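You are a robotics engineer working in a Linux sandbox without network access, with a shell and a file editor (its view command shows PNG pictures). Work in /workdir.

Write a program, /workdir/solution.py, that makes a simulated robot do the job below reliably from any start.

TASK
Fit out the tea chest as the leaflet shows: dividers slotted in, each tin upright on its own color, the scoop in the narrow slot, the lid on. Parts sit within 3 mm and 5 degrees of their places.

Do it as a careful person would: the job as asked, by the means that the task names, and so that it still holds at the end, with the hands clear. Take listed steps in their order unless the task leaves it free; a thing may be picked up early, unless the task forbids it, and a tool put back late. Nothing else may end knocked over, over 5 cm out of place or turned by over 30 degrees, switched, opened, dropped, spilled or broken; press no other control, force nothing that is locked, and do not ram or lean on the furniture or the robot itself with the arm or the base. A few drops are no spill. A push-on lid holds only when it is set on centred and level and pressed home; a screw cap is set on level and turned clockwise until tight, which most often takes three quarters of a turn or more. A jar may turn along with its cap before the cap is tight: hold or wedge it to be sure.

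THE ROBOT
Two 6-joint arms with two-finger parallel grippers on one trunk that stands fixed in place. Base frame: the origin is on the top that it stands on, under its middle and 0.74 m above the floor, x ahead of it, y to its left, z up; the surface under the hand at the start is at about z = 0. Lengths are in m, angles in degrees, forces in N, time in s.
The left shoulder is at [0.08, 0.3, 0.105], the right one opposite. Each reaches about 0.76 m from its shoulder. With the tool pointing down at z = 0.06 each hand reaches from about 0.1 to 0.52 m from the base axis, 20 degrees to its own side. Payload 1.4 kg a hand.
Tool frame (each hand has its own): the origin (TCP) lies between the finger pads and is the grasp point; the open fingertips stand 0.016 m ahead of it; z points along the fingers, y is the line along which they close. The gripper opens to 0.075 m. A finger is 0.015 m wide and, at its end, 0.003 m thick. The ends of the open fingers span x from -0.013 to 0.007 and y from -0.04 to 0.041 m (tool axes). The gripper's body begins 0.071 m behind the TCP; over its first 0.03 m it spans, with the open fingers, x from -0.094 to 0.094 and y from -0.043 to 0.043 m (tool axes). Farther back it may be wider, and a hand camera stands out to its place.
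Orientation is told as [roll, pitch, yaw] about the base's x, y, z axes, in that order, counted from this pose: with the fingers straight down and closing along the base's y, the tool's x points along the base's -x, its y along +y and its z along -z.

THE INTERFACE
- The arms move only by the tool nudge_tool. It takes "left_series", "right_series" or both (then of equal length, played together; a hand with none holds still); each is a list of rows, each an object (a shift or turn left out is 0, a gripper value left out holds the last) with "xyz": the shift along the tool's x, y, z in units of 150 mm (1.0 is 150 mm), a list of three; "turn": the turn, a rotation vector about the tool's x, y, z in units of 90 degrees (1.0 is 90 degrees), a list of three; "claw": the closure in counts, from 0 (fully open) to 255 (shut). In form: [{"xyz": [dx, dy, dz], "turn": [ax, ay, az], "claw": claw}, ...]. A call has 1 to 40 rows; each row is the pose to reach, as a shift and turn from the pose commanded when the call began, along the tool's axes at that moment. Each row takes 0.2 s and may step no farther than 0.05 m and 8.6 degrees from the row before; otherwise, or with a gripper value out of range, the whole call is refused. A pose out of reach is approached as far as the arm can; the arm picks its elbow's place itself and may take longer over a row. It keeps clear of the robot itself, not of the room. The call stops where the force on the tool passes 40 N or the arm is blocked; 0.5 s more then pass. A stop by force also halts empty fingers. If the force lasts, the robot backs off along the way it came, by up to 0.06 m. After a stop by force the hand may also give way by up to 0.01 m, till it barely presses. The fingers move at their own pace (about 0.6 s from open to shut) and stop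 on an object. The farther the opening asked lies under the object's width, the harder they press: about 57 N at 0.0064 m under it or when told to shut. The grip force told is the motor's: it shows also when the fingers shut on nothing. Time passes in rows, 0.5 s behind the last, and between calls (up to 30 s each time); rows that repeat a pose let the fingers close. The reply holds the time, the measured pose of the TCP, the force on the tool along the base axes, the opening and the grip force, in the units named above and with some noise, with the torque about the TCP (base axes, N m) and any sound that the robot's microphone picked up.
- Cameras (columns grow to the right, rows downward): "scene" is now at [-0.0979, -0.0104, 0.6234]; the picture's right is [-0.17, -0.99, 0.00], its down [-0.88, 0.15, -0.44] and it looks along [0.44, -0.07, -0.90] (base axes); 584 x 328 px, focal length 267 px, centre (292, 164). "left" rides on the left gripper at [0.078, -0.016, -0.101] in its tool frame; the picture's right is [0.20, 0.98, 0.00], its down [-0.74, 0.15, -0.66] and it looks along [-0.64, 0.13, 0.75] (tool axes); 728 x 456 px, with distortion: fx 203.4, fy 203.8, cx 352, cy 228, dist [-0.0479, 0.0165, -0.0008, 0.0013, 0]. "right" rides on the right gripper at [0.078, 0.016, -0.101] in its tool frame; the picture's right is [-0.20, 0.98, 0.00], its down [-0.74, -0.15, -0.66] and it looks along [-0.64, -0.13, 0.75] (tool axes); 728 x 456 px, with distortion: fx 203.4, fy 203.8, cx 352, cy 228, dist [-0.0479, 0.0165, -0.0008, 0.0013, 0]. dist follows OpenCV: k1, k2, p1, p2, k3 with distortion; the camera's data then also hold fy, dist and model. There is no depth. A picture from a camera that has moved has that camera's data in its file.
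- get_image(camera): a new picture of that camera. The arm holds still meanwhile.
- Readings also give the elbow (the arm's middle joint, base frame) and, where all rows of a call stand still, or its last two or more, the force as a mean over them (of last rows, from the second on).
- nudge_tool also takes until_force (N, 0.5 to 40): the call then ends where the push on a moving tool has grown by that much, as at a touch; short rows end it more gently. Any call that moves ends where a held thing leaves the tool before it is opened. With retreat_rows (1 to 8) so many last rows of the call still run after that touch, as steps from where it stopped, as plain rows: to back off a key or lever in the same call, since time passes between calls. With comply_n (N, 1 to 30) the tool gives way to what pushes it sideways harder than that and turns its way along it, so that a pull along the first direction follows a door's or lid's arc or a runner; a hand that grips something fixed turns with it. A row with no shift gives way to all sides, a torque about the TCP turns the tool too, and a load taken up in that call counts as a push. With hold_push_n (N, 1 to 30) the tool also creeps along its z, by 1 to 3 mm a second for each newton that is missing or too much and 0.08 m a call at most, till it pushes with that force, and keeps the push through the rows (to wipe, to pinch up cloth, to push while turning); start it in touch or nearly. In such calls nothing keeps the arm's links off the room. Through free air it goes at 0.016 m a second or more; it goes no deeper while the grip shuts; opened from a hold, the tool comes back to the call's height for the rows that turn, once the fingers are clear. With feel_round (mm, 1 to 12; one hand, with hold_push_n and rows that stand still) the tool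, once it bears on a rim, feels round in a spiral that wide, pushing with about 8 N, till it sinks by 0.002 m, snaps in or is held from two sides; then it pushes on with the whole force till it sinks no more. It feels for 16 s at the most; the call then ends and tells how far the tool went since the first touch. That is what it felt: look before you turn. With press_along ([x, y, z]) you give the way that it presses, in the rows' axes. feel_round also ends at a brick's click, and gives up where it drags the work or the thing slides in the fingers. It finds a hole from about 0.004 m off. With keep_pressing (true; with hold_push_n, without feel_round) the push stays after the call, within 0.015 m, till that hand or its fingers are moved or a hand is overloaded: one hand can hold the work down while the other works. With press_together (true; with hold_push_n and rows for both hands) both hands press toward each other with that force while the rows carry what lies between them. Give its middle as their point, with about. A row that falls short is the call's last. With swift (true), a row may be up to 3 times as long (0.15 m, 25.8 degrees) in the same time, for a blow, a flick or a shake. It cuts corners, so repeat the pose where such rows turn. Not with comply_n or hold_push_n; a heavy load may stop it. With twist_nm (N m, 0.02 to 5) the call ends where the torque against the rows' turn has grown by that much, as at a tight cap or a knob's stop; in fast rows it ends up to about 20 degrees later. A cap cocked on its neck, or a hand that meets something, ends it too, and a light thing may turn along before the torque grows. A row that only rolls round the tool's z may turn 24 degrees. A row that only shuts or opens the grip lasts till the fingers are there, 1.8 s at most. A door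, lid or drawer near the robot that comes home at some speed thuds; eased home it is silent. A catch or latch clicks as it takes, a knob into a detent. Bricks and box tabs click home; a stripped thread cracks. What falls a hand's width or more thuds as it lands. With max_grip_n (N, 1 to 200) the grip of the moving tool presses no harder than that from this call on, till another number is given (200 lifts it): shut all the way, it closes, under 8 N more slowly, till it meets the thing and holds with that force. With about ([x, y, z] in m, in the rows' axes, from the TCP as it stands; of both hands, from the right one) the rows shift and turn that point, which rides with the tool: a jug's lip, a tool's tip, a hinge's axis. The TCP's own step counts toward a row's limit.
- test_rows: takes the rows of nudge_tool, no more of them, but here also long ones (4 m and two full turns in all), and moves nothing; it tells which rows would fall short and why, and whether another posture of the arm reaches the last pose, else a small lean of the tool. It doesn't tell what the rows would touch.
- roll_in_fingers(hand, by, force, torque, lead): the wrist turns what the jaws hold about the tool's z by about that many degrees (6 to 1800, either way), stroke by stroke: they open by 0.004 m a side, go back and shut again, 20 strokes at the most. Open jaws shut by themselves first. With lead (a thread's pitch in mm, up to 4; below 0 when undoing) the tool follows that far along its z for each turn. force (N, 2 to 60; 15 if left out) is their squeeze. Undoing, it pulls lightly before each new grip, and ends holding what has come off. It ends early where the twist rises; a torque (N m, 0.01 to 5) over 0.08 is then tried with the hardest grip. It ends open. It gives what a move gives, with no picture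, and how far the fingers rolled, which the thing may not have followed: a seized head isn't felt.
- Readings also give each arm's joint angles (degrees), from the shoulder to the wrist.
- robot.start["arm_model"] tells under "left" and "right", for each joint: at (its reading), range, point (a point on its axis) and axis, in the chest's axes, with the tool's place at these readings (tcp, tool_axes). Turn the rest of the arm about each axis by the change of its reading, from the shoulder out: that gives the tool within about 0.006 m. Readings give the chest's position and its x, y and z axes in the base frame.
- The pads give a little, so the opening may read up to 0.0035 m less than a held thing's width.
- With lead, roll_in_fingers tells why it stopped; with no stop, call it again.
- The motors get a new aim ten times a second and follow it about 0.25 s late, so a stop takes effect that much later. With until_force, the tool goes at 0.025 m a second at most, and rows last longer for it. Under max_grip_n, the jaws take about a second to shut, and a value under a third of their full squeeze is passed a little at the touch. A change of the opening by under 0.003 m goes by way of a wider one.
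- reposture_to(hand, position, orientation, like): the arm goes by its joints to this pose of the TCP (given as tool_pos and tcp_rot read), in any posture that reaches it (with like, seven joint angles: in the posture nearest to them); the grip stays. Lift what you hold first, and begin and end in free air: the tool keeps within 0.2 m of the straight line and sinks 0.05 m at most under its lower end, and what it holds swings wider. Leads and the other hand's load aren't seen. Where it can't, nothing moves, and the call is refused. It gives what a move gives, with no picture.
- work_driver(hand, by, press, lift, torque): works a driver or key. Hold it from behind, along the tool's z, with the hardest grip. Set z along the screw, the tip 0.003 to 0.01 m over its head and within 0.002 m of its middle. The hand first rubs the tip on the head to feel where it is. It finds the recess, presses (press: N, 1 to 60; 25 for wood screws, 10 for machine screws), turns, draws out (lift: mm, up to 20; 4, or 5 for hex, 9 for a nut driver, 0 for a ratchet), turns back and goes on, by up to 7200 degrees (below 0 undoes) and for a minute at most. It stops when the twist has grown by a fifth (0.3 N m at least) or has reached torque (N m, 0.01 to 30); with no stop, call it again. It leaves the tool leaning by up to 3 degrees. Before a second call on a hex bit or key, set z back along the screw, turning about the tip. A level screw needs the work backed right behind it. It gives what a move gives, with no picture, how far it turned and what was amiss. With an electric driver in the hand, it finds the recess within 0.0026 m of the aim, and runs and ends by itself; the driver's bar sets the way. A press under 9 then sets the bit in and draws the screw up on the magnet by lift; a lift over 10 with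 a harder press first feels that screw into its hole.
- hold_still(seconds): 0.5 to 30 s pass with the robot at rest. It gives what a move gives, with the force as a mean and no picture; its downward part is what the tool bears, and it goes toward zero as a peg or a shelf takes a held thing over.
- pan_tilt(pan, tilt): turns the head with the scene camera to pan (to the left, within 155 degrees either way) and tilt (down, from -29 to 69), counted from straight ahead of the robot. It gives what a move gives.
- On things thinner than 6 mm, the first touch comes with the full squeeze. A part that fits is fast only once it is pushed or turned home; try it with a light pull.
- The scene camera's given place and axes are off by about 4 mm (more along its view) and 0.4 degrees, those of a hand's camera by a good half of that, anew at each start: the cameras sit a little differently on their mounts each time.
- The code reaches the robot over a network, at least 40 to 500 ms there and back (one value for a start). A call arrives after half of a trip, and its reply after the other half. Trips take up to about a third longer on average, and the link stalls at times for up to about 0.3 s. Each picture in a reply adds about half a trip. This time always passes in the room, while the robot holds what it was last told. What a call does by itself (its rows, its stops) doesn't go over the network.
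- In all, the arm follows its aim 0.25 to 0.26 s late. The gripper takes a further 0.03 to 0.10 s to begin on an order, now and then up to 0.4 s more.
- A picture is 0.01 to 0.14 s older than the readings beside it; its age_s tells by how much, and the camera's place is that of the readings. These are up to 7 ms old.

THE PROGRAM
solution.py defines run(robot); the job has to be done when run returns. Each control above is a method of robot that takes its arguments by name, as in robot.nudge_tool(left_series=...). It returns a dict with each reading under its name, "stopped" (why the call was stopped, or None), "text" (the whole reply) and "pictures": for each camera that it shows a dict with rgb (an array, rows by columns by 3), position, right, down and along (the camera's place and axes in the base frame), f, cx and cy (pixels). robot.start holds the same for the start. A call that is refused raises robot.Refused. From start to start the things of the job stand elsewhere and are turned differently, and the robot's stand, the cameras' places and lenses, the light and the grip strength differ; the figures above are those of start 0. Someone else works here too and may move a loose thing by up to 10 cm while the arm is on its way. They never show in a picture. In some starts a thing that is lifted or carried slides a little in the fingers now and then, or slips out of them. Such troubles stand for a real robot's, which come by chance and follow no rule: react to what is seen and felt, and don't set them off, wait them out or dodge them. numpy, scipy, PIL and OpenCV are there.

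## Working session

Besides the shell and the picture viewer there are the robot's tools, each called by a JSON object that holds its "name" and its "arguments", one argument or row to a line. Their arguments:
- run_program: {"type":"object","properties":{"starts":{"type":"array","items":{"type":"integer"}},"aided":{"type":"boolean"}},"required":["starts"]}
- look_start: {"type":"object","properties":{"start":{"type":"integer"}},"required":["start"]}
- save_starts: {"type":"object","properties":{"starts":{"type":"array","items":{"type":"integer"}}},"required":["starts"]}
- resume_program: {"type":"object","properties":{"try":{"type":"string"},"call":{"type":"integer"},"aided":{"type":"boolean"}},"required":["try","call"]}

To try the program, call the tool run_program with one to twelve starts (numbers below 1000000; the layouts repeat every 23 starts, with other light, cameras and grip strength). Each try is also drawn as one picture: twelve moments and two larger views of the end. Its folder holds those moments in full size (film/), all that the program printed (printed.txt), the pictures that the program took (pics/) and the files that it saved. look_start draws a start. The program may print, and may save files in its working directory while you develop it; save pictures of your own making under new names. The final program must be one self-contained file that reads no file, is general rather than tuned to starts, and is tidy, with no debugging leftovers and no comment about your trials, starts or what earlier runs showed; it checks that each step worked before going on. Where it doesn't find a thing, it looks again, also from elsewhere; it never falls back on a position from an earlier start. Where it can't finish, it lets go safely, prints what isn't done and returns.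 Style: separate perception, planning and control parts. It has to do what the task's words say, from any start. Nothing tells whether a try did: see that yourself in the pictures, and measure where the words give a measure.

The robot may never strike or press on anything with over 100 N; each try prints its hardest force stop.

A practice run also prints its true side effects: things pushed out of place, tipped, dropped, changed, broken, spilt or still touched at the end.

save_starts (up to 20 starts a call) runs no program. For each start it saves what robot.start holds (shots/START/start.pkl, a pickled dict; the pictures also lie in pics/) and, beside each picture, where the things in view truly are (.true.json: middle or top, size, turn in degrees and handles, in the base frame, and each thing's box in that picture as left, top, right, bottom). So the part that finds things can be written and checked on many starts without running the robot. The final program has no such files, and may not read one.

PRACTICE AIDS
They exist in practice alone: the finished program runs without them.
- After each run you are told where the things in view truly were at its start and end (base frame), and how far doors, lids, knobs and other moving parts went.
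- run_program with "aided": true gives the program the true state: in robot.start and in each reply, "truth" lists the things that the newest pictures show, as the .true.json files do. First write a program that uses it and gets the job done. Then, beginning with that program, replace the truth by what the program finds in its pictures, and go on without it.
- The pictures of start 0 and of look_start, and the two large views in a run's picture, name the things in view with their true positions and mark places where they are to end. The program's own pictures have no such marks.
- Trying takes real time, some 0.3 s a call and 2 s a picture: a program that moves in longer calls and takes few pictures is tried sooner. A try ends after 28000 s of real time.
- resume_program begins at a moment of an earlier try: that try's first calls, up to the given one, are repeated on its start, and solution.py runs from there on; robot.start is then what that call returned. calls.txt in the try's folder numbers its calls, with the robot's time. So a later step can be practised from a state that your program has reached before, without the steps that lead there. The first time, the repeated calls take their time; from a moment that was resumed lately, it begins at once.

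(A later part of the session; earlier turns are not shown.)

```bash
cd /workdir; cat src/3_planning.py
```

```text
# ======================================================================================
# Planning
# ======================================================================================

CLEAR_HEIGHT = 0.077      # over all loose things, wherever they stand
RELEASE = 0.004       # the fingers open by this much to let go in the chest
AWKWARD = 2.0      # the cost of a move from which a better one is sought
# Of ways round obstacles: how much higher, arched by how many degrees, and how much farther out.
DETOURS = [(0, 0, 0), (0.025, 0, 0), (0.05, 0, 0), (0.05, 8, 0), (0.08, 0, 0), (0.08, 10, 0), (0.12, 10, 0),
           (0.12, 22, 0), (0.16, 30, 0), (0.005, 0, 0.035), (0.035, 0, 0.04), (0.01, 0, 0.07), (0.05, 0, 0.09)]

Leg = namedtuple("Leg", "side start end")
Grasp = namedtuple("Grasp", "cost tool")


class Linkage:
    """Kinematics of the left (side 1) or right (side -1) arm.  Its joints are the swing, the
    shoulder, the elbow, and the wrist's pitch, yaw and roll; arrays hold one posture a row."""

    UPPER, FORE, CRANK, LINK = 0.264, 0.25224, 13.76 * DEG, 0.074
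    TIP = np.array([0.044, 0, 0.1664])

    def __init__(self, side):
        self.side = side
        self.base = np.array([0.06, 0.3 * side, 0.105])
        self.limits = np.radians([[-135, -80, 28, -88, -88, -118], [135, 110, 165, 88, 88, 118]])
        self.parked = self.aloft(128 * DEG * side)
        self.barred = []      # postures beyond which the robot wouldn't go

    @staticmethod
    def aloft(swing):
        """A posture in which the arm can swing over everything on the table."""
        return np.r_[swing, np.radians([24, 54, 72, 0, 0])]

    def skeleton(self, joints):
        """The places of shoulder, elbow, wrist and the hand's root."""
        swing, shoulder, elbow, pitch = joints.T[:4, :, None]
        out = np.cos(swing) * X + np.sin(swing) * Y
        places = [self.base + 0.02 * out]
        for length, angle in ((self.UPPER, shoulder), (self.FORE, shoulder + elbow - self.CRANK),
                              (self.LINK, shoulder + elbow + pitch)):
            places.append(places[-1] + length * (np.sin(angle) * out + np.cos(angle) * Z))
        return places

    def tools(self, joints):
        wrist = np.column_stack([joints[:, 1:4].sum(1), joints[:, 4:]])
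        rotation = (Rotation.from_euler("z", joints[:, :1]) * Rotation.from_euler("YXZ", wrist)).as_matrix()
        tools = np.tile(np.eye(4), (len(joints), 1, 1))
        tools[:, :3, :3] = rotation
        tools[:, :3, 3] = self.skeleton(joints)[3] + rotation @ self.TIP
        return tools

    def postures(self, tools):
        root = tools[:, :3, 3] - tools[:, :3, :3] @ self.TIP - self.base
        swing = np.arctan2(root[:, 1], root[:, 0])
        wrist = turn(-swing[:, None] * Z) @ tools[:, :3, :3]
        slope = np.arctan2(wrist[:, 0, 2], wrist[:, 2, 2]) % (2 * np.pi)
        out = np.hypot(root[:, 0], root[:, 1]) - 0.02 - self.LINK * np.sin(slope)
        up = root[:, 2] - self.LINK * np.cos(slope)
        bend = np.arccos(np.clip((out ** 2 + up ** 2 - self.UPPER ** 2 - self.FORE ** 2)
                                 / (2 * self.UPPER * self.FORE), -1, 1))
        shoulder = np.arctan2(out, up) - np.arctan2(self.FORE * np.sin(bend),
                                                    self.UPPER + self.FORE * np.cos(bend))
        elbow = bend + self.CRANK
        return np.column_stack([swing, shoulder, elbow, slope - shoulder - elbow,
                                -np.arcsin(np.clip(wrist[:, 1, 2], -1, 1)),
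                                np.arctan2(wrist[:, 1, 0], wrist[:, 1, 1])])

    def tool(self, joints):
        return self.tools(joints[None])[0]

    def posture(self, tool):
        return self.postures(tool[None])[0]

    def bodies(self, joints, opening):
        """The corner points of convex bodies that enclose the arm."""
        places = [self.base - 0.06 * Z] + [place[0] for place in self.skeleton(joints[None])]
        ball = np.vstack([circle(0.044, 0, 8), circle(0.03, 0.034, 6), circle(0.03, -0.034, 6)])
        hand = finger_pieces(opening) + [corners(solid) for solid in (HAND_BODY, HAND_MOTOR, HAND_CAMERA)]
        return ([np.vstack([a + ball, b + ball]) for a, b in zip(places, places[1:])]
                + [carry(self.tool(joints), points) for points in hand])

    def leeway(self, joints):
        """How far the joints stay from the ends of their ranges."""
        return np.minimum(joints - self.limits[0], self.limits[1] - joints).min(-1)

    def raised(self, joints, height, outward=0.0):
        """The posture with the tool that much higher and farther out, pitched outward if it has to be."""
        axis = np.sin(joints[0]) * X - np.cos(joints[0]) * Y
        tools = np.tile(shifted(self.tool(joints), height * Z + outward * np.cross(Z, axis)), (20, 1, 1))
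        tools[:, :3, :3] = turn(np.arange(20)[:, None] * 3 * DEG * axis) @ tools[:, :3, :3]
        options = self.postures(tools)
        fine = self.leeway(options) > min(5 * DEG, self.leeway(joints) - DEG)
        return options[fine.argmax()] if fine.any() else joints - [0, height / 0.5, 0, 0, 0, 0]


def distance_to(obstacles, points):
    """How far points are from the nearest block (up to 0.1).  An obstacle is a pose with blocks."""
    flat = points.reshape(-1, 3)
    result = np.full(len(flat), 0.1)
    for frame, blocks in obstacles:
        local = carry(inverse(frame), flat)
        near = np.flatnonzero(((local > (blocks[:, :3] - blocks[:, 3:6]).min(0) - 0.07)
                               & (local < (blocks[:, :3] + blocks[:, 3:6]).max(0) + 0.07)).all(1))
        excess = np.abs(local[near, None] - blocks[:, :3]) - blocks[:, 3:6]
        flank = excess[..., :2] + blocks[:, 6:]
        flank = np.linalg.norm(np.maximum(flank, 0), axis=-1) + np.minimum(flank.max(-1), 0) - blocks[:, 6]
        gap = np.hypot(np.maximum(flank, 0), np.maximum(excess[..., 2], 0))
        gap += np.minimum(np.maximum(flank, excess[..., 2]), 0)
        result[near] = np.minimum(result[near], gap.min(1))
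    return result.reshape(points.shape[:-1])


def spread_over(tools, points):
    """Points of the tool frame at each of several tool poses."""
    return points @ tools[:, :3, :3].transpose(0, 2, 1) + tools[:, None, :3, 3]


def distance_to_line(start, end, points):
    """For each row, how near its points come to the line between its two ends."""
    way, points = (end - start)[:, None], points - start[:, None]
    shares = np.clip((points * way).sum(2) / (way * way).sum(2), 0, 1)
    return np.linalg.norm(points - shares[..., None] * way, axis=2).min(1)


def clearances(linkage, joints, opening, obstacles, load=None):
    """For each posture, the free room round the fingers and round the rest of the arm.  A load
    (points in the tool frame) counts with the fingers."""
    tools, obstacles = linkage.tools(joints), obstacles + TRUNK
    shoulder, elbow, wrist, root = linkage.skeleton(joints)
    fingers, body = spread_over(tools, finger_points(opening)), spread_over(tools, HAND_POINTS)
    forearm = np.stack([*np.linspace(elbow, wrist, 9), root], 1)
    rooms = [distance_to(obstacles, body).min(1), body[..., 2].min(1) - 0.02, 0.03 + 20 * fingers[..., 2].min(1),
             distance_to(obstacles, forearm).min(1) - ARM_RADIUS,
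             distance_to_line(shoulder, elbow, body) - ARM_RADIUS,
             3 * (distance_to_line(shoulder, elbow, fingers) - KEEP_OFF),
             3 * distance_to(KEEP_OUT, np.hstack([fingers, body])).min(1)]
    if load is not None:
        fingers = np.hstack([fingers, spread_over(tools, load)])
    return distance_to(obstacles, fingers).min(1), np.min(rooms, 0)


def grasp_options(linkage, frame, turns, grips, openings, rise, obstacles):
    """For each grip with its opening, the cheapest way to hold a part at a pose and to come and go from above.
    The part looks the same after each of the turns.  A way that can't be taken costs infinity."""
    tools = np.array([frame @ upright(yaw=yaw) for yaw in turns])[:, None] @ grips
    low = tools.reshape(-1, 4, 4)
    high = low.copy()
    high[:, 2, 3] += rise
    joints = linkage.postures(np.vstack([low, high])).reshape(2, -1, 6)
    leeway = linkage.leeway(joints).min(0)
    cost = np.full(len(low), np.inf)
    fine = np.flatnonzero(leeway > 2.5 * DEG)
    if len(fine):
        openings = np.tile(np.tile(openings, len(turns))[fine], 2)
        fingers, body = (room.reshape(2, -1).min(0) for room in
                         clearances(linkage, joints[:, fine].reshape(-1, 6), openings, obstacles))
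        cost[fine] = np.where((fingers < -0.0015) | (body < 0.003), np.inf,
                              4 * ramp(leeway[fine], 11 * DEG, 2.5 * DEG) ** 2
                              + 6 * ramp(fingers, 0.008, 0) ** 2 + 5 * ramp(body, 0.03, 0) ** 2
                              + 0.1 * joints[0, fine, 5] ** 2 + 0.5 * joints[0, fine, 4] ** 2
                              + ramp(joints[0, fine, 2], 60 * DEG, 30 * DEG))
    for posture in linkage.barred:
        cost += 4 * ramp(np.abs(joints - posture).max(2).min(0), 14 * DEG, 4 * DEG)
    cost = cost.reshape(len(turns), len(grips))
    return [Grasp(cost[best, i], tools[best, i]) for i, best in enumerate(cost.argmin(0))]


def thinned(items, count):
    return items[::max(1, len(items) // count)]


class Planner:
    """Chooses arms, grips and paths among the things of a workplace."""

    def __init__(self, workplace, linkages, is_bare):
        self.workplace, self.linkages, self.is_bare = workplace, linkages, is_bare

    def is_hemmed_in(self, part):
        return part in self.workplace.chest.contents and isinstance(part, (Tin, Scoop))

    def opening(self, part, grip):
        """How wide the fingers come to a part where it now stands."""
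        return part.width_at(grip) + (RELEASE if self.is_hemmed_in(part) else part.margin)

    def table_options(self, side, part, frame, grips, turns=None):
        """The ways to take a part from, or set it down at, a place."""
        return grasp_options(self.linkages[side], frame, turns or part.turns, grips,
                             [self.opening(part, grip) for grip in grips], part.rise, self.workplace.obstacles(part))

    def seat_options(self, side, part, grips):
        """The ways to set a part into its place in the chest.  A hand that leans far has a poor view,
        and a divider needs leeway to be slanted."""
        linkage, rise = self.linkages[side], part.depth + 0.012
        options = grasp_options(linkage, self.workplace.chest.pose @ part.seat, part.turns, grips,
                                [part.width + RELEASE] * len(grips), rise, self.workplace.obstacles(part))
        costs, tools = map(np.array, zip(*options))
        costs += 6 * ramp(-np.arcsin(tools[:, 2, 0]), 16 * DEG, 36 * DEG)
        if isinstance(part, Divider):
            slanted = upright(z=rise) @ tools @ pose(turn(0.01 / part.half_length * Y))
            costs += 2.5 * ramp(linkage.leeway(linkage.postures(slanted)), 16 * DEG, 0)
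        return [Grasp(*option) for option in zip(costs, tools)]

    def righting_options(self, side, fallen, grips):
        """The ways to stand a fallen tin up on the table."""
        options = [self.table_options(side, fallen.tin, spot, inverse(LYING) @ grips)
                   for spot in thinned(self.free_spots(fallen.tin), 15)]
        return [min(column, key=lambda option: option.cost) for column in zip(*options)]

    def free_spots(self, part, left_end=0.2):
        """Places where a part can be set down, the roomiest first."""
        obstacles, spots = self.workplace.obstacles(part) + TRUNK, []
        for x, y, _ in grid(np.arange(0.12, 0.47, 0.04), np.arange(-0.42, left_end, 0.04), [0]):
            for yaw in [0] if isinstance(part, Tin) else np.radians(range(0, 360 // len(part.turns), 30)):
                outline = part.outline(upright(x, y, 0, yaw))
                room = distance_to(obstacles, outline).min()
                if room > 0.02 and self.is_bare(outline * [1, 1, 0]):
                    spots.append((min(room, 0.05) - 0.03 * np.hypot(x - 0.28, y), upright(x, y, 0, yaw)))
        return [spot for _, spot in sorted(spots, key=lambda entry: -entry[0])]

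    @staticmethod
    def best_leg(costs, starts, ends):
        """The least cost of a move between two sets of options, with its arm and both tool poses."""
        cost, side, i = min((starts[side][i].cost + ends[side][i].cost + costs[i], side, i)
                            for side in starts for i in range(len(costs)))
        return cost, side, starts[side][i].tool, ends[side][i].tool

    def next_leg(self, part, holder=None, held=None):
        """The next move of a part, which the arm on one side may already hold: to the chest (its
        end is then None), or first to a tool pose over the table, to be taken anew from there."""
        finish = self.righting_options if isinstance(part, FallenTin) else self.seat_options
        if holder is None:
            grips, costs = part.grips, part.grip_costs
            starts = {side: self.table_options(side, part, part.pose, grips) for side in self.linkages}
        else:
            grips, costs, starts = inverse(held)[None], [0], {holder: [Grasp(0, None)]}
        ends = {side: finish(side, part, part.grips) for side in self.linkages}
        least, side, start, _ = self.best_leg(costs, starts,
                                              ends if holder is None else {holder: finish(holder, part, grips)})
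        leg = Leg(side, start, None)
        floor = min(option.cost for options in ends.values() for option in options) + part.relay_cost
        if least > floor + (AWKWARD if holder is None else 2 * AWKWARD):
            for spot in thinned(self.free_spots(part), 60):
                first, side, start, end = self.best_leg(costs, starts, {
                    side: self.table_options(side, part, spot, grips) for side in starts})
                if first + floor < least:
                    here = {side: self.table_options(side, part, spot, part.grips) for side in self.linkages}
                    cost = first + self.best_leg(part.grip_costs, here, ends)[0] + part.relay_cost
                    if cost < least:
                        least, leg = cost, Leg(side, start, end)
                    if least < floor + AWKWARD:
                        break
        print("  plan", part.name, leg.side, "relay" if leg.end is not None else "", round(least, 2))  #DBG
        if not np.isfinite(least):
            if holder is not None:
                raise BadGrip(f"the {part.name} can't be brought to its place in this grip")
            raise Lost(part if np.isfinite(floor) else self.workplace.chest, "is out of reach")
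        return leg

    def lookout(self, part):
        """An arm and a tool pose from which to look down on a part; others after each look in vain."""
        grips = np.array([upright(-0.025, 0, 0.1) @ pose(turn(tilt * DEG * Y) @ np.diag([1.0, -1, -1]))
                          for tilt in (0, 20)])
        options = [(cost + 2 * i, side, tool) for side, linkage in self.linkages.items() for yaw in Tin.turns[::3]
                   for i, (cost, tool) in enumerate(grasp_options(linkage, stood_up(part.pose, 0), [yaw], grips,
                                                                  [0.06] * 2, 0.05, self.workplace.obstacles(part)))
                   if np.isfinite(cost)]
        if not options:
            raise Lost(part, "is out of reach")
        _, side, tool = sorted(options, key=lambda option: option[0])[len(part.refuted) % len(options)]
        return side, shifted(tool, 0.05 * Z)

    def resting_place(self, side, part, held):
        """A tool pose at which a held part can be left on the table."""
        spots = self.free_spots(part, max(0.2, self.workplace.left_end - 0.05))
        best = min((self.table_options(side, part, spot, inverse(held)[None])[0] for spot in spots),
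                   key=lambda option: option.cost, default=Grasp(np.inf, None))
        if not np.isfinite(best.cost):
            raise Setback(f"there is no room to set the {part.name} down")
        return best.tool

    def is_clear(self, side, joints, opening, load=None, skip=None):
        linkage = self.linkages[side]
        room = clearances(linkage, joints[None], opening, self.workplace.obstacles(skip), load)
        return linkage.leeway(joints) > 2 * DEG and np.min(room) > 0.012

    def detours(self, linkage, start, goal):
        """Chains of postures from start to goal, each with its cost: ever higher, more arched or farther
        from the arm's foot, with the swing keeping pace with the other joints, leading them or trailing them."""
        for height, arch, outward in DETOURS:
            a, b = (linkage.raised(end, height, outward * (end[1] < 0)) if height else end for end in (start, goal))
            for swings in ((0.25, 0.75), (0.9, 1.0), (0.0, 0.1))[:3 if height > 0.03 else 1]:
                between = a + np.column_stack([swings, np.outer([0.25, 0.75], np.ones(5))]) * (b - a)
                between[:, 1] -= arch * DEG
                yield 0.01 * (height + outward) + 0.0001 * arch, [start, a, *between, b, goal]

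    def path(self, side, start, goal, opening, load=None, skip=None):
        """Postures that lead from start to goal, no higher than it takes to stay clear."""
        linkage, obstacles = self.linkages[side], self.workplace.obstacles(skip)
        if linkage.leeway(goal) < -2 * DEG:
            raise Setback("a place is out of the arm's reach")
        low = np.vstack([finger_points(opening)[:16], HAND_POINTS, np.zeros((0, 3)) if load is None else load])
        options = []
        tried = []  #DBG
        for cost, chain in self.detours(linkage, start, goal):
            joints = paced(linkage, chain, 0.012)
            tools = linkage.tools(joints)
            room = np.minimum(*clearances(linkage, joints, opening, obstacles, load))
            heights = spread_over(tools, low)[..., 2].min(1)
            wanted_room, wanted_height = 0.022, CLEAR_HEIGHT
            for end in (0, -1):
                way = tools[:, :3, 3] - tools[end, :3, 3]
                wanted_room = np.minimum(wanted_room, room[end] - 0.002 + 0.3 * np.linalg.norm(way, axis=1))
                wanted_height = np.minimum(wanted_height, heights[end] - 0.008 + 2 * np.hypot(*way.T[:2]))
            lack = max(0, (wanted_room - room).max(), 0.2 * (wanted_height - heights).max())
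            lack += linkage.leeway(joints).min() < 0 or joints[:, 1].min() < min(-35 * DEG, start[1], goal[1])
            options.append((lack + cost, joints))
            tried.append(round(lack * 1000))  #DBG
            if not lack:
                break
        print("  path merit", tried, np.degrees(start).round(), np.degrees(goal).round()) if lack else None  #DBG
        return min(options, key=lambda option: option[0])[1]


def paced(linkage, postures, stride):
    """Postures along a chain of postures, a stride apart or less, that start and end gently."""
    postures = np.asarray(postures)
    marks = np.linspace(0, len(postures) - 1, max(80, 4 * len(postures)))
    dense = np.column_stack([np.interp(marks, np.arange(len(postures)), joint) for joint in postures.T])
    travel = np.linalg.norm(np.diff(linkage.tools(dense)[:, :3, 3], axis=0), axis=1) / stride
    change = np.diff(dense, axis=0)
    turning = np.abs(np.column_stack([change[:, 0], change[:, 1:4].sum(1), change[:, 4:]])).sum(1) / (8 * DEG)
    effort = np.r_[0, np.cumsum(np.max([travel, turning, np.abs(change).max(1) / (8 * DEG)], 0) + 1e-9)]
    steps = np.r_[0, 0.5, np.ones(max(0, int(np.ceil(effort[-1] - 1)))), 0.5]
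    shares = np.cumsum(steps) / steps.sum()
    return np.column_stack([np.interp(shares * effort[-1], effort, joint) for joint in dense.T])
```

```bash
cd /workdir; cat src/1b_things.py; cat src/0_head.py
```

```text
# ======================================================================================
# The things of the job
# ======================================================================================


class Thing:
    """Something on the table.  What stands in it (parts with their seats) moves along with it.

    A search for its pattern tries the given yaws.  From one score on the thing is likely to be there,
    and from another, to which its edges add, it is sure to be.  A fit of its shape in a new place
    needs enough support, and is checked against its lookalike poses.  A slim thing doesn't tell its
    own distance and lean well.  One that is astray needn't stand on the table: it is sought in each
    of its stances, which are poses over a spot of the table.
    """

    yaws, likely, sure, errors = np.radians(range(0, 360, 4)), 0.85, 1.27, (0.0005, 0.3 * DEG)
    turns, lookalikes, stances, enough, slim, astray = (0,), [], [], 0.55, False, False
    name = colour = shape = pattern = blocks = landmarks = None

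    def __init__(self):
        self.pose = None
        self.contents = {}
        self.measured = None      # where a hand's camera last found it
        self.refuted = []      # places where it was sought in vain since then

    @property
    def top(self):
        return (self.blocks[:, 2] + self.blocks[:, 5]).max()

    @property
    def searches(self):
        """The stances in which it is sought, each with its pattern and yaws."""
        return [(stance, moved_pattern(self.pattern, stance), self.yaws)
                for stance in (self.stances if self.astray else [upright()])]

    def move_to(self, frame):
        self.pose = frame
        for part, seat in self.contents.items():
            part.pose = None if frame is None else frame @ seat @ part.offset
            part.measured = part.measured if frame is None else part.pose

    def alike(self, frame):
        """Of the poses that look like the given one, the one turned most like the thing's."""
        return max((frame @ upright(yaw=yaw) for yaw in self.turns), key=lambda f: f[:3, 0] @ self.pose[:3, 0])

    def bodies(self, frame):
        """Points on each of the thing's blocks."""
        return [carry(frame, row[:3] + (np.vstack([circle(row[6], z, 12) for z in (-row[5], 0, row[5])]) if row[6]
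                                        else hull_points(np.array([-row[3:6], row[3:6]]), 0.02)))
                for row in self.blocks]

    def outline(self, frame):
        return np.vstack(self.bodies(frame))


class Chest(Thing):
    name, errors, enough = "chest", (0.0006, 0.25 * DEG, 0.0006, 0.15 * DEG), 0.45
    blocks = np.array([block(solid) for solid in chest_shape().solids])

    @property
    def tins(self):
        return [part for part in self.contents if isinstance(part, Tin)]

    @property
    def shape(self):
        return sum((part.shape.moved(seat) for part, seat in self.contents.items() if isinstance(part, Divider)),
                   chest_shape([tin.colour for tin in self.tins]))

    @property
    def landmarks(self):
        """The tops of its tins, which can be picked out from much farther off than its own edges."""
        tops = [loop(carry(self.contents[tin] @ tin.offset, circle(TIN_TOP, TIN_HEIGHT)), TINTS[tin.colour])
                for tin in self.tins]
        return Shape(tops) if len(tops) > 1 else None

    @property
    def walls(self):
        """The boxes that hide what goes into it."""
        return np.vstack([self.shape.solids] + [tin.shape.moved(tin.seat).solids for tin in self.tins])

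    @property
    def pattern(self):
        return chest_pattern([tin.colour for tin in self.tins])

    @property
    def sure(self):
        return 1.2 - 0.03 * len(self.tins)


class Rest(Thing):
    name, yaws, errors = "divider rest", np.radians(range(0, 360, 2)), (0.001, 0.5 * DEG)
    sure, enough = 1.2, 0.45
    landmarks = Shape(lumps=[(corners(box(-0.055, 0.055, -0.05, 0.05, 0.0005, REST_TOP - 0.0005)), -PALE)])
    blocks = np.array([block(box(-0.055, 0.055, -0.05, 0.05, 0, REST_TOP))]
                      + [block(box(s * 0.032, s * 0.05, -0.045, 0.045, 0, 0.02)) for s in (-1, 1)])

    @property
    def shape(self):
        return sum((part.shape.moved(seat) for part, seat in self.contents.items()), rest_shape())

    @property
    def lookalikes(self):
        """It looks much the same when turned about the middle of what stands in it."""
        rows = [seat[1, 3] for seat in self.contents.values()]
        return [upright(0, min(rows) + max(rows), 0, np.pi)] if rows else []

    @property
    def pattern(self):
        return rest_pattern([(part.half_length, seat[1, 3]) for part, seat in self.contents.items()])


class Leaflet(Thing):
    name, yaws, pattern = "leaflet", np.radians(range(-12, 13, 3)), leaflet_pattern()
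    blocks = np.array([block(box(0.5 * z, 0.19, -0.21, 0.21, z, z + 0.03)) for z in np.arange(0, 0.26, 0.03)])


class Part(Thing):
    """A thing that goes into the chest, where it sinks by its depth into its seat.

    It looks the same after each of its turns.  The fingers come to it open by a margin more than
    its width.  Play is how well it must be lined up to go in.
    Give is how far it may slide in the fingers (shifts and turns in the tool's axes), and trust
    the weight of each new look at it there.  Leeway is how far it may lie from its seat (in its
    own axes), and tolerance how far it is left lying, which grows so that it isn't set anew for ever.
    """

    turns, depth, rise, relay_cost = (0, np.pi), RIM - FLOOR, 0.045, 2.5
    jitter, trust, tolerance = 0.8, 0.0, 0.002
    give = np.array([0.004, 0.00005, 0.004, 0.05 * DEG, 5 * DEG, 0.05 * DEG])
    leeway = np.array([0.002, 0.002, 0.0002, 0.2 * DEG, 0.2 * DEG, 2 * DEG])
    seat = width = margin = play = None
    grips = grip_costs = ()
    offset = upright()      # from its seat in the chest or the rest, as measured last
    tries = 0      # how often it has been set into the chest; for the lid, since the chest was measured
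    fallen = None      # stands in for it while it is astray

    def is_home(self):
        distance, angle = gap_between(self.offset, upright())
        return distance < self.tolerance + 0.0002 * self.tries and angle < 3 * DEG

    def width_at(self, grip):
        return self.width

    def drop(self, frame):
        """Notes that it has gone astray near a pose."""
        self.astray = bool(self.stances)
        self.pose = self.measured = stood_up(frame, 0)

    def add_grips(self, x, z, yaws, tilts):
        """Tool poses with their costs.  The middle of the fingers' last 16 mm is at (x, 0, z);
        the hand's camera is toward the yaw, and the hand leans that way by the tilt."""
        self.grips = np.array([*self.grips, *(
            upright(x, 0, z, yaw * DEG) @ pose(turn(tilt * DEG * Y) @ np.diag([1.0, -1, -1]))
            @ pose(position=-0.008 * Z) for yaw in yaws for tilt in tilts)])
        self.grip_costs += tuple((tilt / (24 if tilt > 0 else 16)) ** 2 for _ in yaws for tilt in tilts)


class Divider(Part):
    width, margin, play = 2 * DIVIDER_HALF, 0.023, 0.002
    jitter, tolerance, relay_cost, enough = 0.3, 0.0025, 12, 0.4
    errors, lookalikes = (0.003, 5 * DEG), [upright(y=y) for y in (-0.0035, 0.0035)]
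    leeway = np.array([0.002, 0.001, 0.0001, DEG, 0.05 * DEG, DEG])

    def __init__(self, name, half_length, grip_x, seat, **notches):
        super().__init__()
        self.name, self.half_length, self.seat = name, half_length, seat
        self.shape, self.pattern = divider_shape(half_length, **notches), divider_pattern([(half_length, 0)], 0)
        self.blocks = np.array([block(box(-half_length, half_length, -DIVIDER_HALF, DIVIDER_HALF,
                                          0, DIVIDER_HEIGHT))])
        self.add_grips(grip_x, DIVIDER_HEIGHT - 0.016, [0], range(-24, 37, 6))


class Tin(Part):
    width, margin, play, trust = 2 * TIN_RADIUS, 0.021, 0.0013, 0.5
    turns, yaws, errors = tuple(np.radians(range(0, 360, 15))), np.radians(range(0, 180, 15)), (0.001, DEG)
    blocks = np.array([post(TIN_RADIUS, 0, TIN_HEIGHT)])
    upper_part = np.vstack([circle(TIN_RADIUS, z, 16) for z in (0.035, TIN_HEIGHT)])

    def __init__(self, colour):
        super().__init__()
        self.name, self.colour, self.seat = colour + " tin", colour, upright(*cell_centre(colour), FLOOR)
        self.shape, self.pattern = tin_shape(colour), tin_pattern(colour)
        self.sure = {"black": 1.27, "yellow": 1.2}.get(colour, 1.1)
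        self.add_grips(0, TIN_HEIGHT - 0.009, [0], range(-12, 49, 6))

    def drop(self, frame):
        self.fallen = FallenTin(self)
        self.fallen.drop(frame)


def tipped(height, slope):
    """The pose of a fallen tin with its middle at a height and its cap raised by so many degrees."""
    return pose(turn(-slope * DEG * Y), height * Z) @ upright(z=-TIN_RADIUS)


class FallenTin(Part):
    """A tin that may lie in any way; its frame is that of one on its side.  It is taken near its cap,
    so that the hand can stand it up.  Where there is no room for that, it is first laid down in the
    open, and for that it may be taken anywhere, even by its ends."""

    width, margin, turns, astray, is_found = Tin.width, 0.012, (0,), True, False
    coloured, bare = tin_spots([0.008, 0.041], 1, [0.019]), tin_spots([0.049, 0.055], -1, [0.008, 0.017])
    skin, core = tin_shell(0), tin_shell(0.01)
    yaws = np.radians(range(0, 360, 15))
    lookalikes = ([upright(sum(TIN_BAND) - TIN_HEIGHT, yaw=np.pi)] + [tipped(TIN_RADIUS, slope) for slope in (-20, 20)]
                  + [upright(yaw=yaw * DEG) for yaw in (-20, 20)])
    stances = ([tipped(TIN_RADIUS, 0)] + [tipped(z, slope) for z in (0.03, 0.076) for slope in (-90, 90)]
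               + [tipped(0.06, slope) for slope in (-60, -40, -20, 0, 20, 40, 60)] + [tipped(0.085, 0)])
    blocks = np.array([block(box(-TIN_HEIGHT / 2, TIN_HEIGHT / 2, -TIN_RADIUS, TIN_RADIUS, 0, 2 * TIN_RADIUS))])

    def __init__(self, tin):
        super().__init__()
        self.name, self.tin, self.colour, self.pose = "fallen " + tin.name, tin, tin.colour, tin.pose
        self.shape, self.paint = fallen_tin_shape(tin.colour), {"black": "dark"}.get(tin.colour, tin.colour)
        self.add_grips(0, TIN_HEIGHT - 0.009, range(0, 360, 30), [-12, 9, 30])
        self.grips = LYING @ self.grips
        self.add_grips(0.019, TIN_RADIUS + 0.001, [0], [39, 42, 45])
        self.add_grips(0.019, TIN_RADIUS + 0.001, [180], [-39, -36, -33])
        self.add_grips(-0.012, TIN_RADIUS + 0.001, [0], [-36])
        self.add_grips(-0.012, TIN_RADIUS + 0.001, [180], [42])
        self.add_grips(0, TIN_RADIUS + 0.003, [0, 90, 180, 270], [-30, -15, 0, 15, 30, 45])

    @property
    def searches(self):
        return [(stance, moved_pattern(self.tin.pattern, stance @ LYING), Tin.yaws) if stance[2, 0] > 0.99 else
                (stance, fallen_tin_pattern(self.paint, stance @ LYING), self.yaws if stance[2, 0] > -0.99 else [0])
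                for stance in self.stances]

    def shapes_at(self, frame):
        """The shapes for a rough and a fine fit near a pose.  Its steel shows too faintly for the first."""
        if frame[2, 0] > 0.99:
            return [self.tin.shape.moved(LYING)] * 2
        return [Shape([self.shape.edges], self.shape.lumps[1:2], self.shape.solids), self.shape]

    def width_at(self, grip):
        return TIN_HEIGHT if abs(grip[0, 1]) > 0.9 else Tin.width

    def alike(self, frame):
        axis, side = frame[:3, 0], np.cross(self.pose[:3, 2], frame[:3, 0])
        rotation = nearest_rotation(np.column_stack([axis, side, np.cross(axis, side)]))
        return pose(rotation, carry(frame, TIN_RADIUS * Z)) @ upright(z=-TIN_RADIUS)


class Scoop(Part):
    name, shape, pattern, likely = "scoop", scoop_shape(), scoop_pattern(), 0.91
    width, margin, play, slim = 2 * HANDLE_HALF, 0.023, 0.002, True
    turns, seat, errors, rise = (0,), upright(0, SLOT_Y, FLOOR), (0.002, 3 * DEG), 0.072
    blocks = np.array([block(box(-0.075, BOWL, -HANDLE_HALF, HANDLE_HALF, 0, HANDLE_TOP)),
                       block(box(BOWL, 0.075, -0.015, 0.015, 0, 0.018))])

    def __init__(self):
        super().__init__()
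        self.add_grips(0, 0.0155, [0, 180], range(-12, 31, 6))


class Lid(Part):
    name, shape, pattern, likely, sure = "lid", lid_shape(), lid_pattern(), 0.95, 1.4
    width, margin = 2 * KNOB_RADIUS, 0.028
    stances = ([upright(z=z) for z in (0, 0.022, 0.044, 0.066)]
               + [pose(turn(14 * DEG * axis), 0.028 * Z) for axis in circle(1, 0, 8)])
    yaws, seat, depth = np.radians(range(0, 180, 4)), upright(0, 0, LEDGE), FLOOR + TIN_HEIGHT - LEDGE
    lookalikes, relay_cost = [upright(yaw=np.pi / 2)], 6
    give = np.array([0.003, 0.001, 0.003, 2 * DEG, 3 * DEG, 3 * DEG])
    blocks = np.array([block(box(-0.095, 0.095, -0.0885, 0.0885, 0, LID_TOP)), post(KNOB_RADIUS, LID_TOP, KNOB_TOP)])

    def __init__(self):
        super().__init__()
        self.add_grips(0, KNOB_TOP - 0.009, range(0, 180, 30), range(-8, 33, 8))

    def is_home(self):
        """A lid whose sides all lie below the top of the lip is held in place by it."""
        x, y, z = self.offset[:3, 3]
        return z + 0.09 * lean_of(self.offset) < 0.0035 and np.hypot(x, y) < 0.007


class Workplace:
    """All things, as far as their places are known."""

    def __init__(self):
        self.chest, self.rest, self.leaflets = Chest(), Rest(), []
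        self.dividers = [Divider("long divider", 0.086, 0, upright(0, CELLS_Y, FLOOR),
                                 top_notches=(-PITCH / 2, PITCH / 2))]
        self.dividers += [Divider(f"{order} short divider", 0.0575, -0.02,
                                  upright(s * PITCH / 2, CELLS_Y, FLOOR, np.pi / 2), bottom_notches=(0,))
                          for order, s in (("first", -1), ("second", 1))]
        self.rest.contents = {part: upright(0, (1 - i) * REST_PITCH, REST_TOP)
                              for i, part in enumerate(self.dividers)}
        self.tins = [Tin(colour) for colour in CELLS]
        self.scoop, self.lid = Scoop(), Lid()
        self.parts = self.dividers + self.tins + [self.scoop, self.lid]
        self.left_end = 0.0      # the y up to which the job's own things have been found

    @property
    def things(self):
        return [self.chest, self.rest, *self.leaflets, *(part.fallen or part for part in self.parts)]

    def others(self, skip=None):
        """The things whose places are known."""
        return [thing for thing in self.things if thing is not skip and thing.pose is not None]

    def obstacles(self, skip=None):
        """Things count where they are known to be, or else where they were measured last."""
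        places = [(thing.measured if thing.pose is None else thing.pose, thing.blocks)
                  for thing in self.things if thing is not skip]
        return [(frame, blocks) for frame, blocks in places if frame is not None]

    def could_lie(self, fallen, frame, slack=0.0):
        """Whether a fallen tin at a pose would rest on something, and not reach into the table or the chest."""
        def room(points, things):
            points = carry(frame, points)
            return min(distance_to([(thing.pose, thing.blocks) for thing in things], points).min(), points[:, 2].min())

        return (room(fallen.core, [self.chest, *self.chest.contents]) > -slack / 4
                and room(fallen.skin, self.others(fallen)) < 0.008 + slack)

    def settle(self, fallen):
        """Gives a fallen tin up if it turns out to stand on the table or in its own cell, and tells so."""
        tin, frame = fallen.tin, fallen.pose @ LYING
        offset = inverse(self.chest.pose @ tin.seat) @ frame
        if lean_of(frame) < 9 * DEG and np.linalg.norm(offset[:3, 3]) < 0.012:
            self.chest.contents[tin], tin.fallen = tin.seat, None
            self.chest.move_to(self.chest.pose)
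        elif lean_of(frame) < 9 * DEG and frame[2, 3] < 0.012 and distance_to(self.obstacles(fallen), frame[:3, 3]) > 0.012:
            tin.pose, tin.measured, tin.fallen = stood_up(frame, TIN_HEIGHT), frame, None
        return tin.fallen is None

    def holder(self, part):
        """The chest or the rest that a part stands in, else the part itself."""
        return next((thing for thing in (self.chest, self.rest) if part in thing.contents), part)
"""Fits out the tea chest: dividers, tins, scoop and lid, in the leaflet's order.

The scene camera finds the things roughly.  Every grasp and every fit is then steered by a hand
camera, which measures the part and the chest in the same picture, so that the errors of the
arm's readings drop out.  Poses are 4 x 4 matrices in the base frame; lengths are in metres.
"""
from collections import namedtuple
from contextlib import suppress
from functools import cached_property

import cv2
import numpy as np
from scipy.spatial.transform import Rotation

# ======================================================================================
# Geometry
# ======================================================================================

X, Y, Z = np.eye(3)
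DEG = np.pi / 180
TOOL_DOWN = np.diag([-1.0, 1.0, -1.0])


def pose(rotation=None, position=None):
    result = np.eye(4)
    if rotation is not None:
        result[:3, :3] = rotation
    if position is not None:
        result[:3, 3] = position
    return result


def turn(vector):
    """Rotation matrix of a rotation vector."""
    return Rotation.from_rotvec(vector).as_matrix()


def turn_of(frame):
    """Rotation vector of a pose."""
    return Rotation.from_matrix(frame[:3, :3]).as_rotvec()


def upright(x=0.0, y=0.0, z=0.0, yaw=0.0):
    c, s = np.cos(yaw), np.sin(yaw)
    return np.array([[c, -s, 0, x], [s, c, 0, y], [0, 0, 1, z], [0, 0, 0, 1.0]])


def yaw_of(frame):
    return np.arctan2(frame[1, 0], frame[0, 0])


def lean_of(frame):
    """Angle between a pose's z axis and the vertical."""
    return np.arccos(np.clip(frame[2, 2], -1, 1))


def inverse(frame):
    return pose(frame[:3, :3].T, -frame[:3, :3].T @ frame[:3, 3])


def carry(frame, points):
    """Points given in a frame, expressed in that frame's parent."""
    return np.asarray(points) @ frame[:3, :3].T + frame[:3, 3]


def shifted(frame, offset):
    return pose(frame[:3, :3], frame[:3, 3] + offset)


def stood_up(frame, height):
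    """The upright pose on the table that keeps a thing's point at that height in place."""
    return upright(*carry(frame, height * Z)[:2], 0, yaw_of(frame))


def blend(start, end, share):
    """The pose that lies a share of the way from start to end."""
    rotation = start[:3, :3] @ turn(share * turn_of(inverse(start) @ end))
    return pose(rotation, start[:3, 3] + share * (end[:3, 3] - start[:3, 3]))


def gap_between(a, b):
    """Distance and angle between two poses."""
    return np.linalg.norm(a[:3, 3] - b[:3, 3]), np.linalg.norm(turn_of(inverse(a) @ b))


def stray(points, a, b):
    """How far apart sideways the points of a thing lie at two of its poses."""
    return np.linalg.norm((carry(a, points) - carry(b, points))[:, :2], axis=1).max()


def nearest_rotation(matrix):
    u, _, v = np.linalg.svd(matrix)
    return u @ v


def grid(xs, ys, zs):
    return np.stack(np.meshgrid(xs, ys, zs, indexing="ij"), -1).reshape(-1, 3).astype(float)


def circle(radius, z, count=48):
    angles = np.arange(count) * 2 * np.pi / count
    return np.stack([radius * np.cos(angles), radius * np.sin(angles), np.full(count, z)], 1)


def box(x0, x1, y0, y1, z0, z1):
    return np.sort([[x0, y0, z0], [x1, y1, z1]], 0)


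def corners(solid):
    return grid(*solid.T)


def ramp(values, low, high):
    return np.clip((values - low) / (high - low), 0, 1)
```

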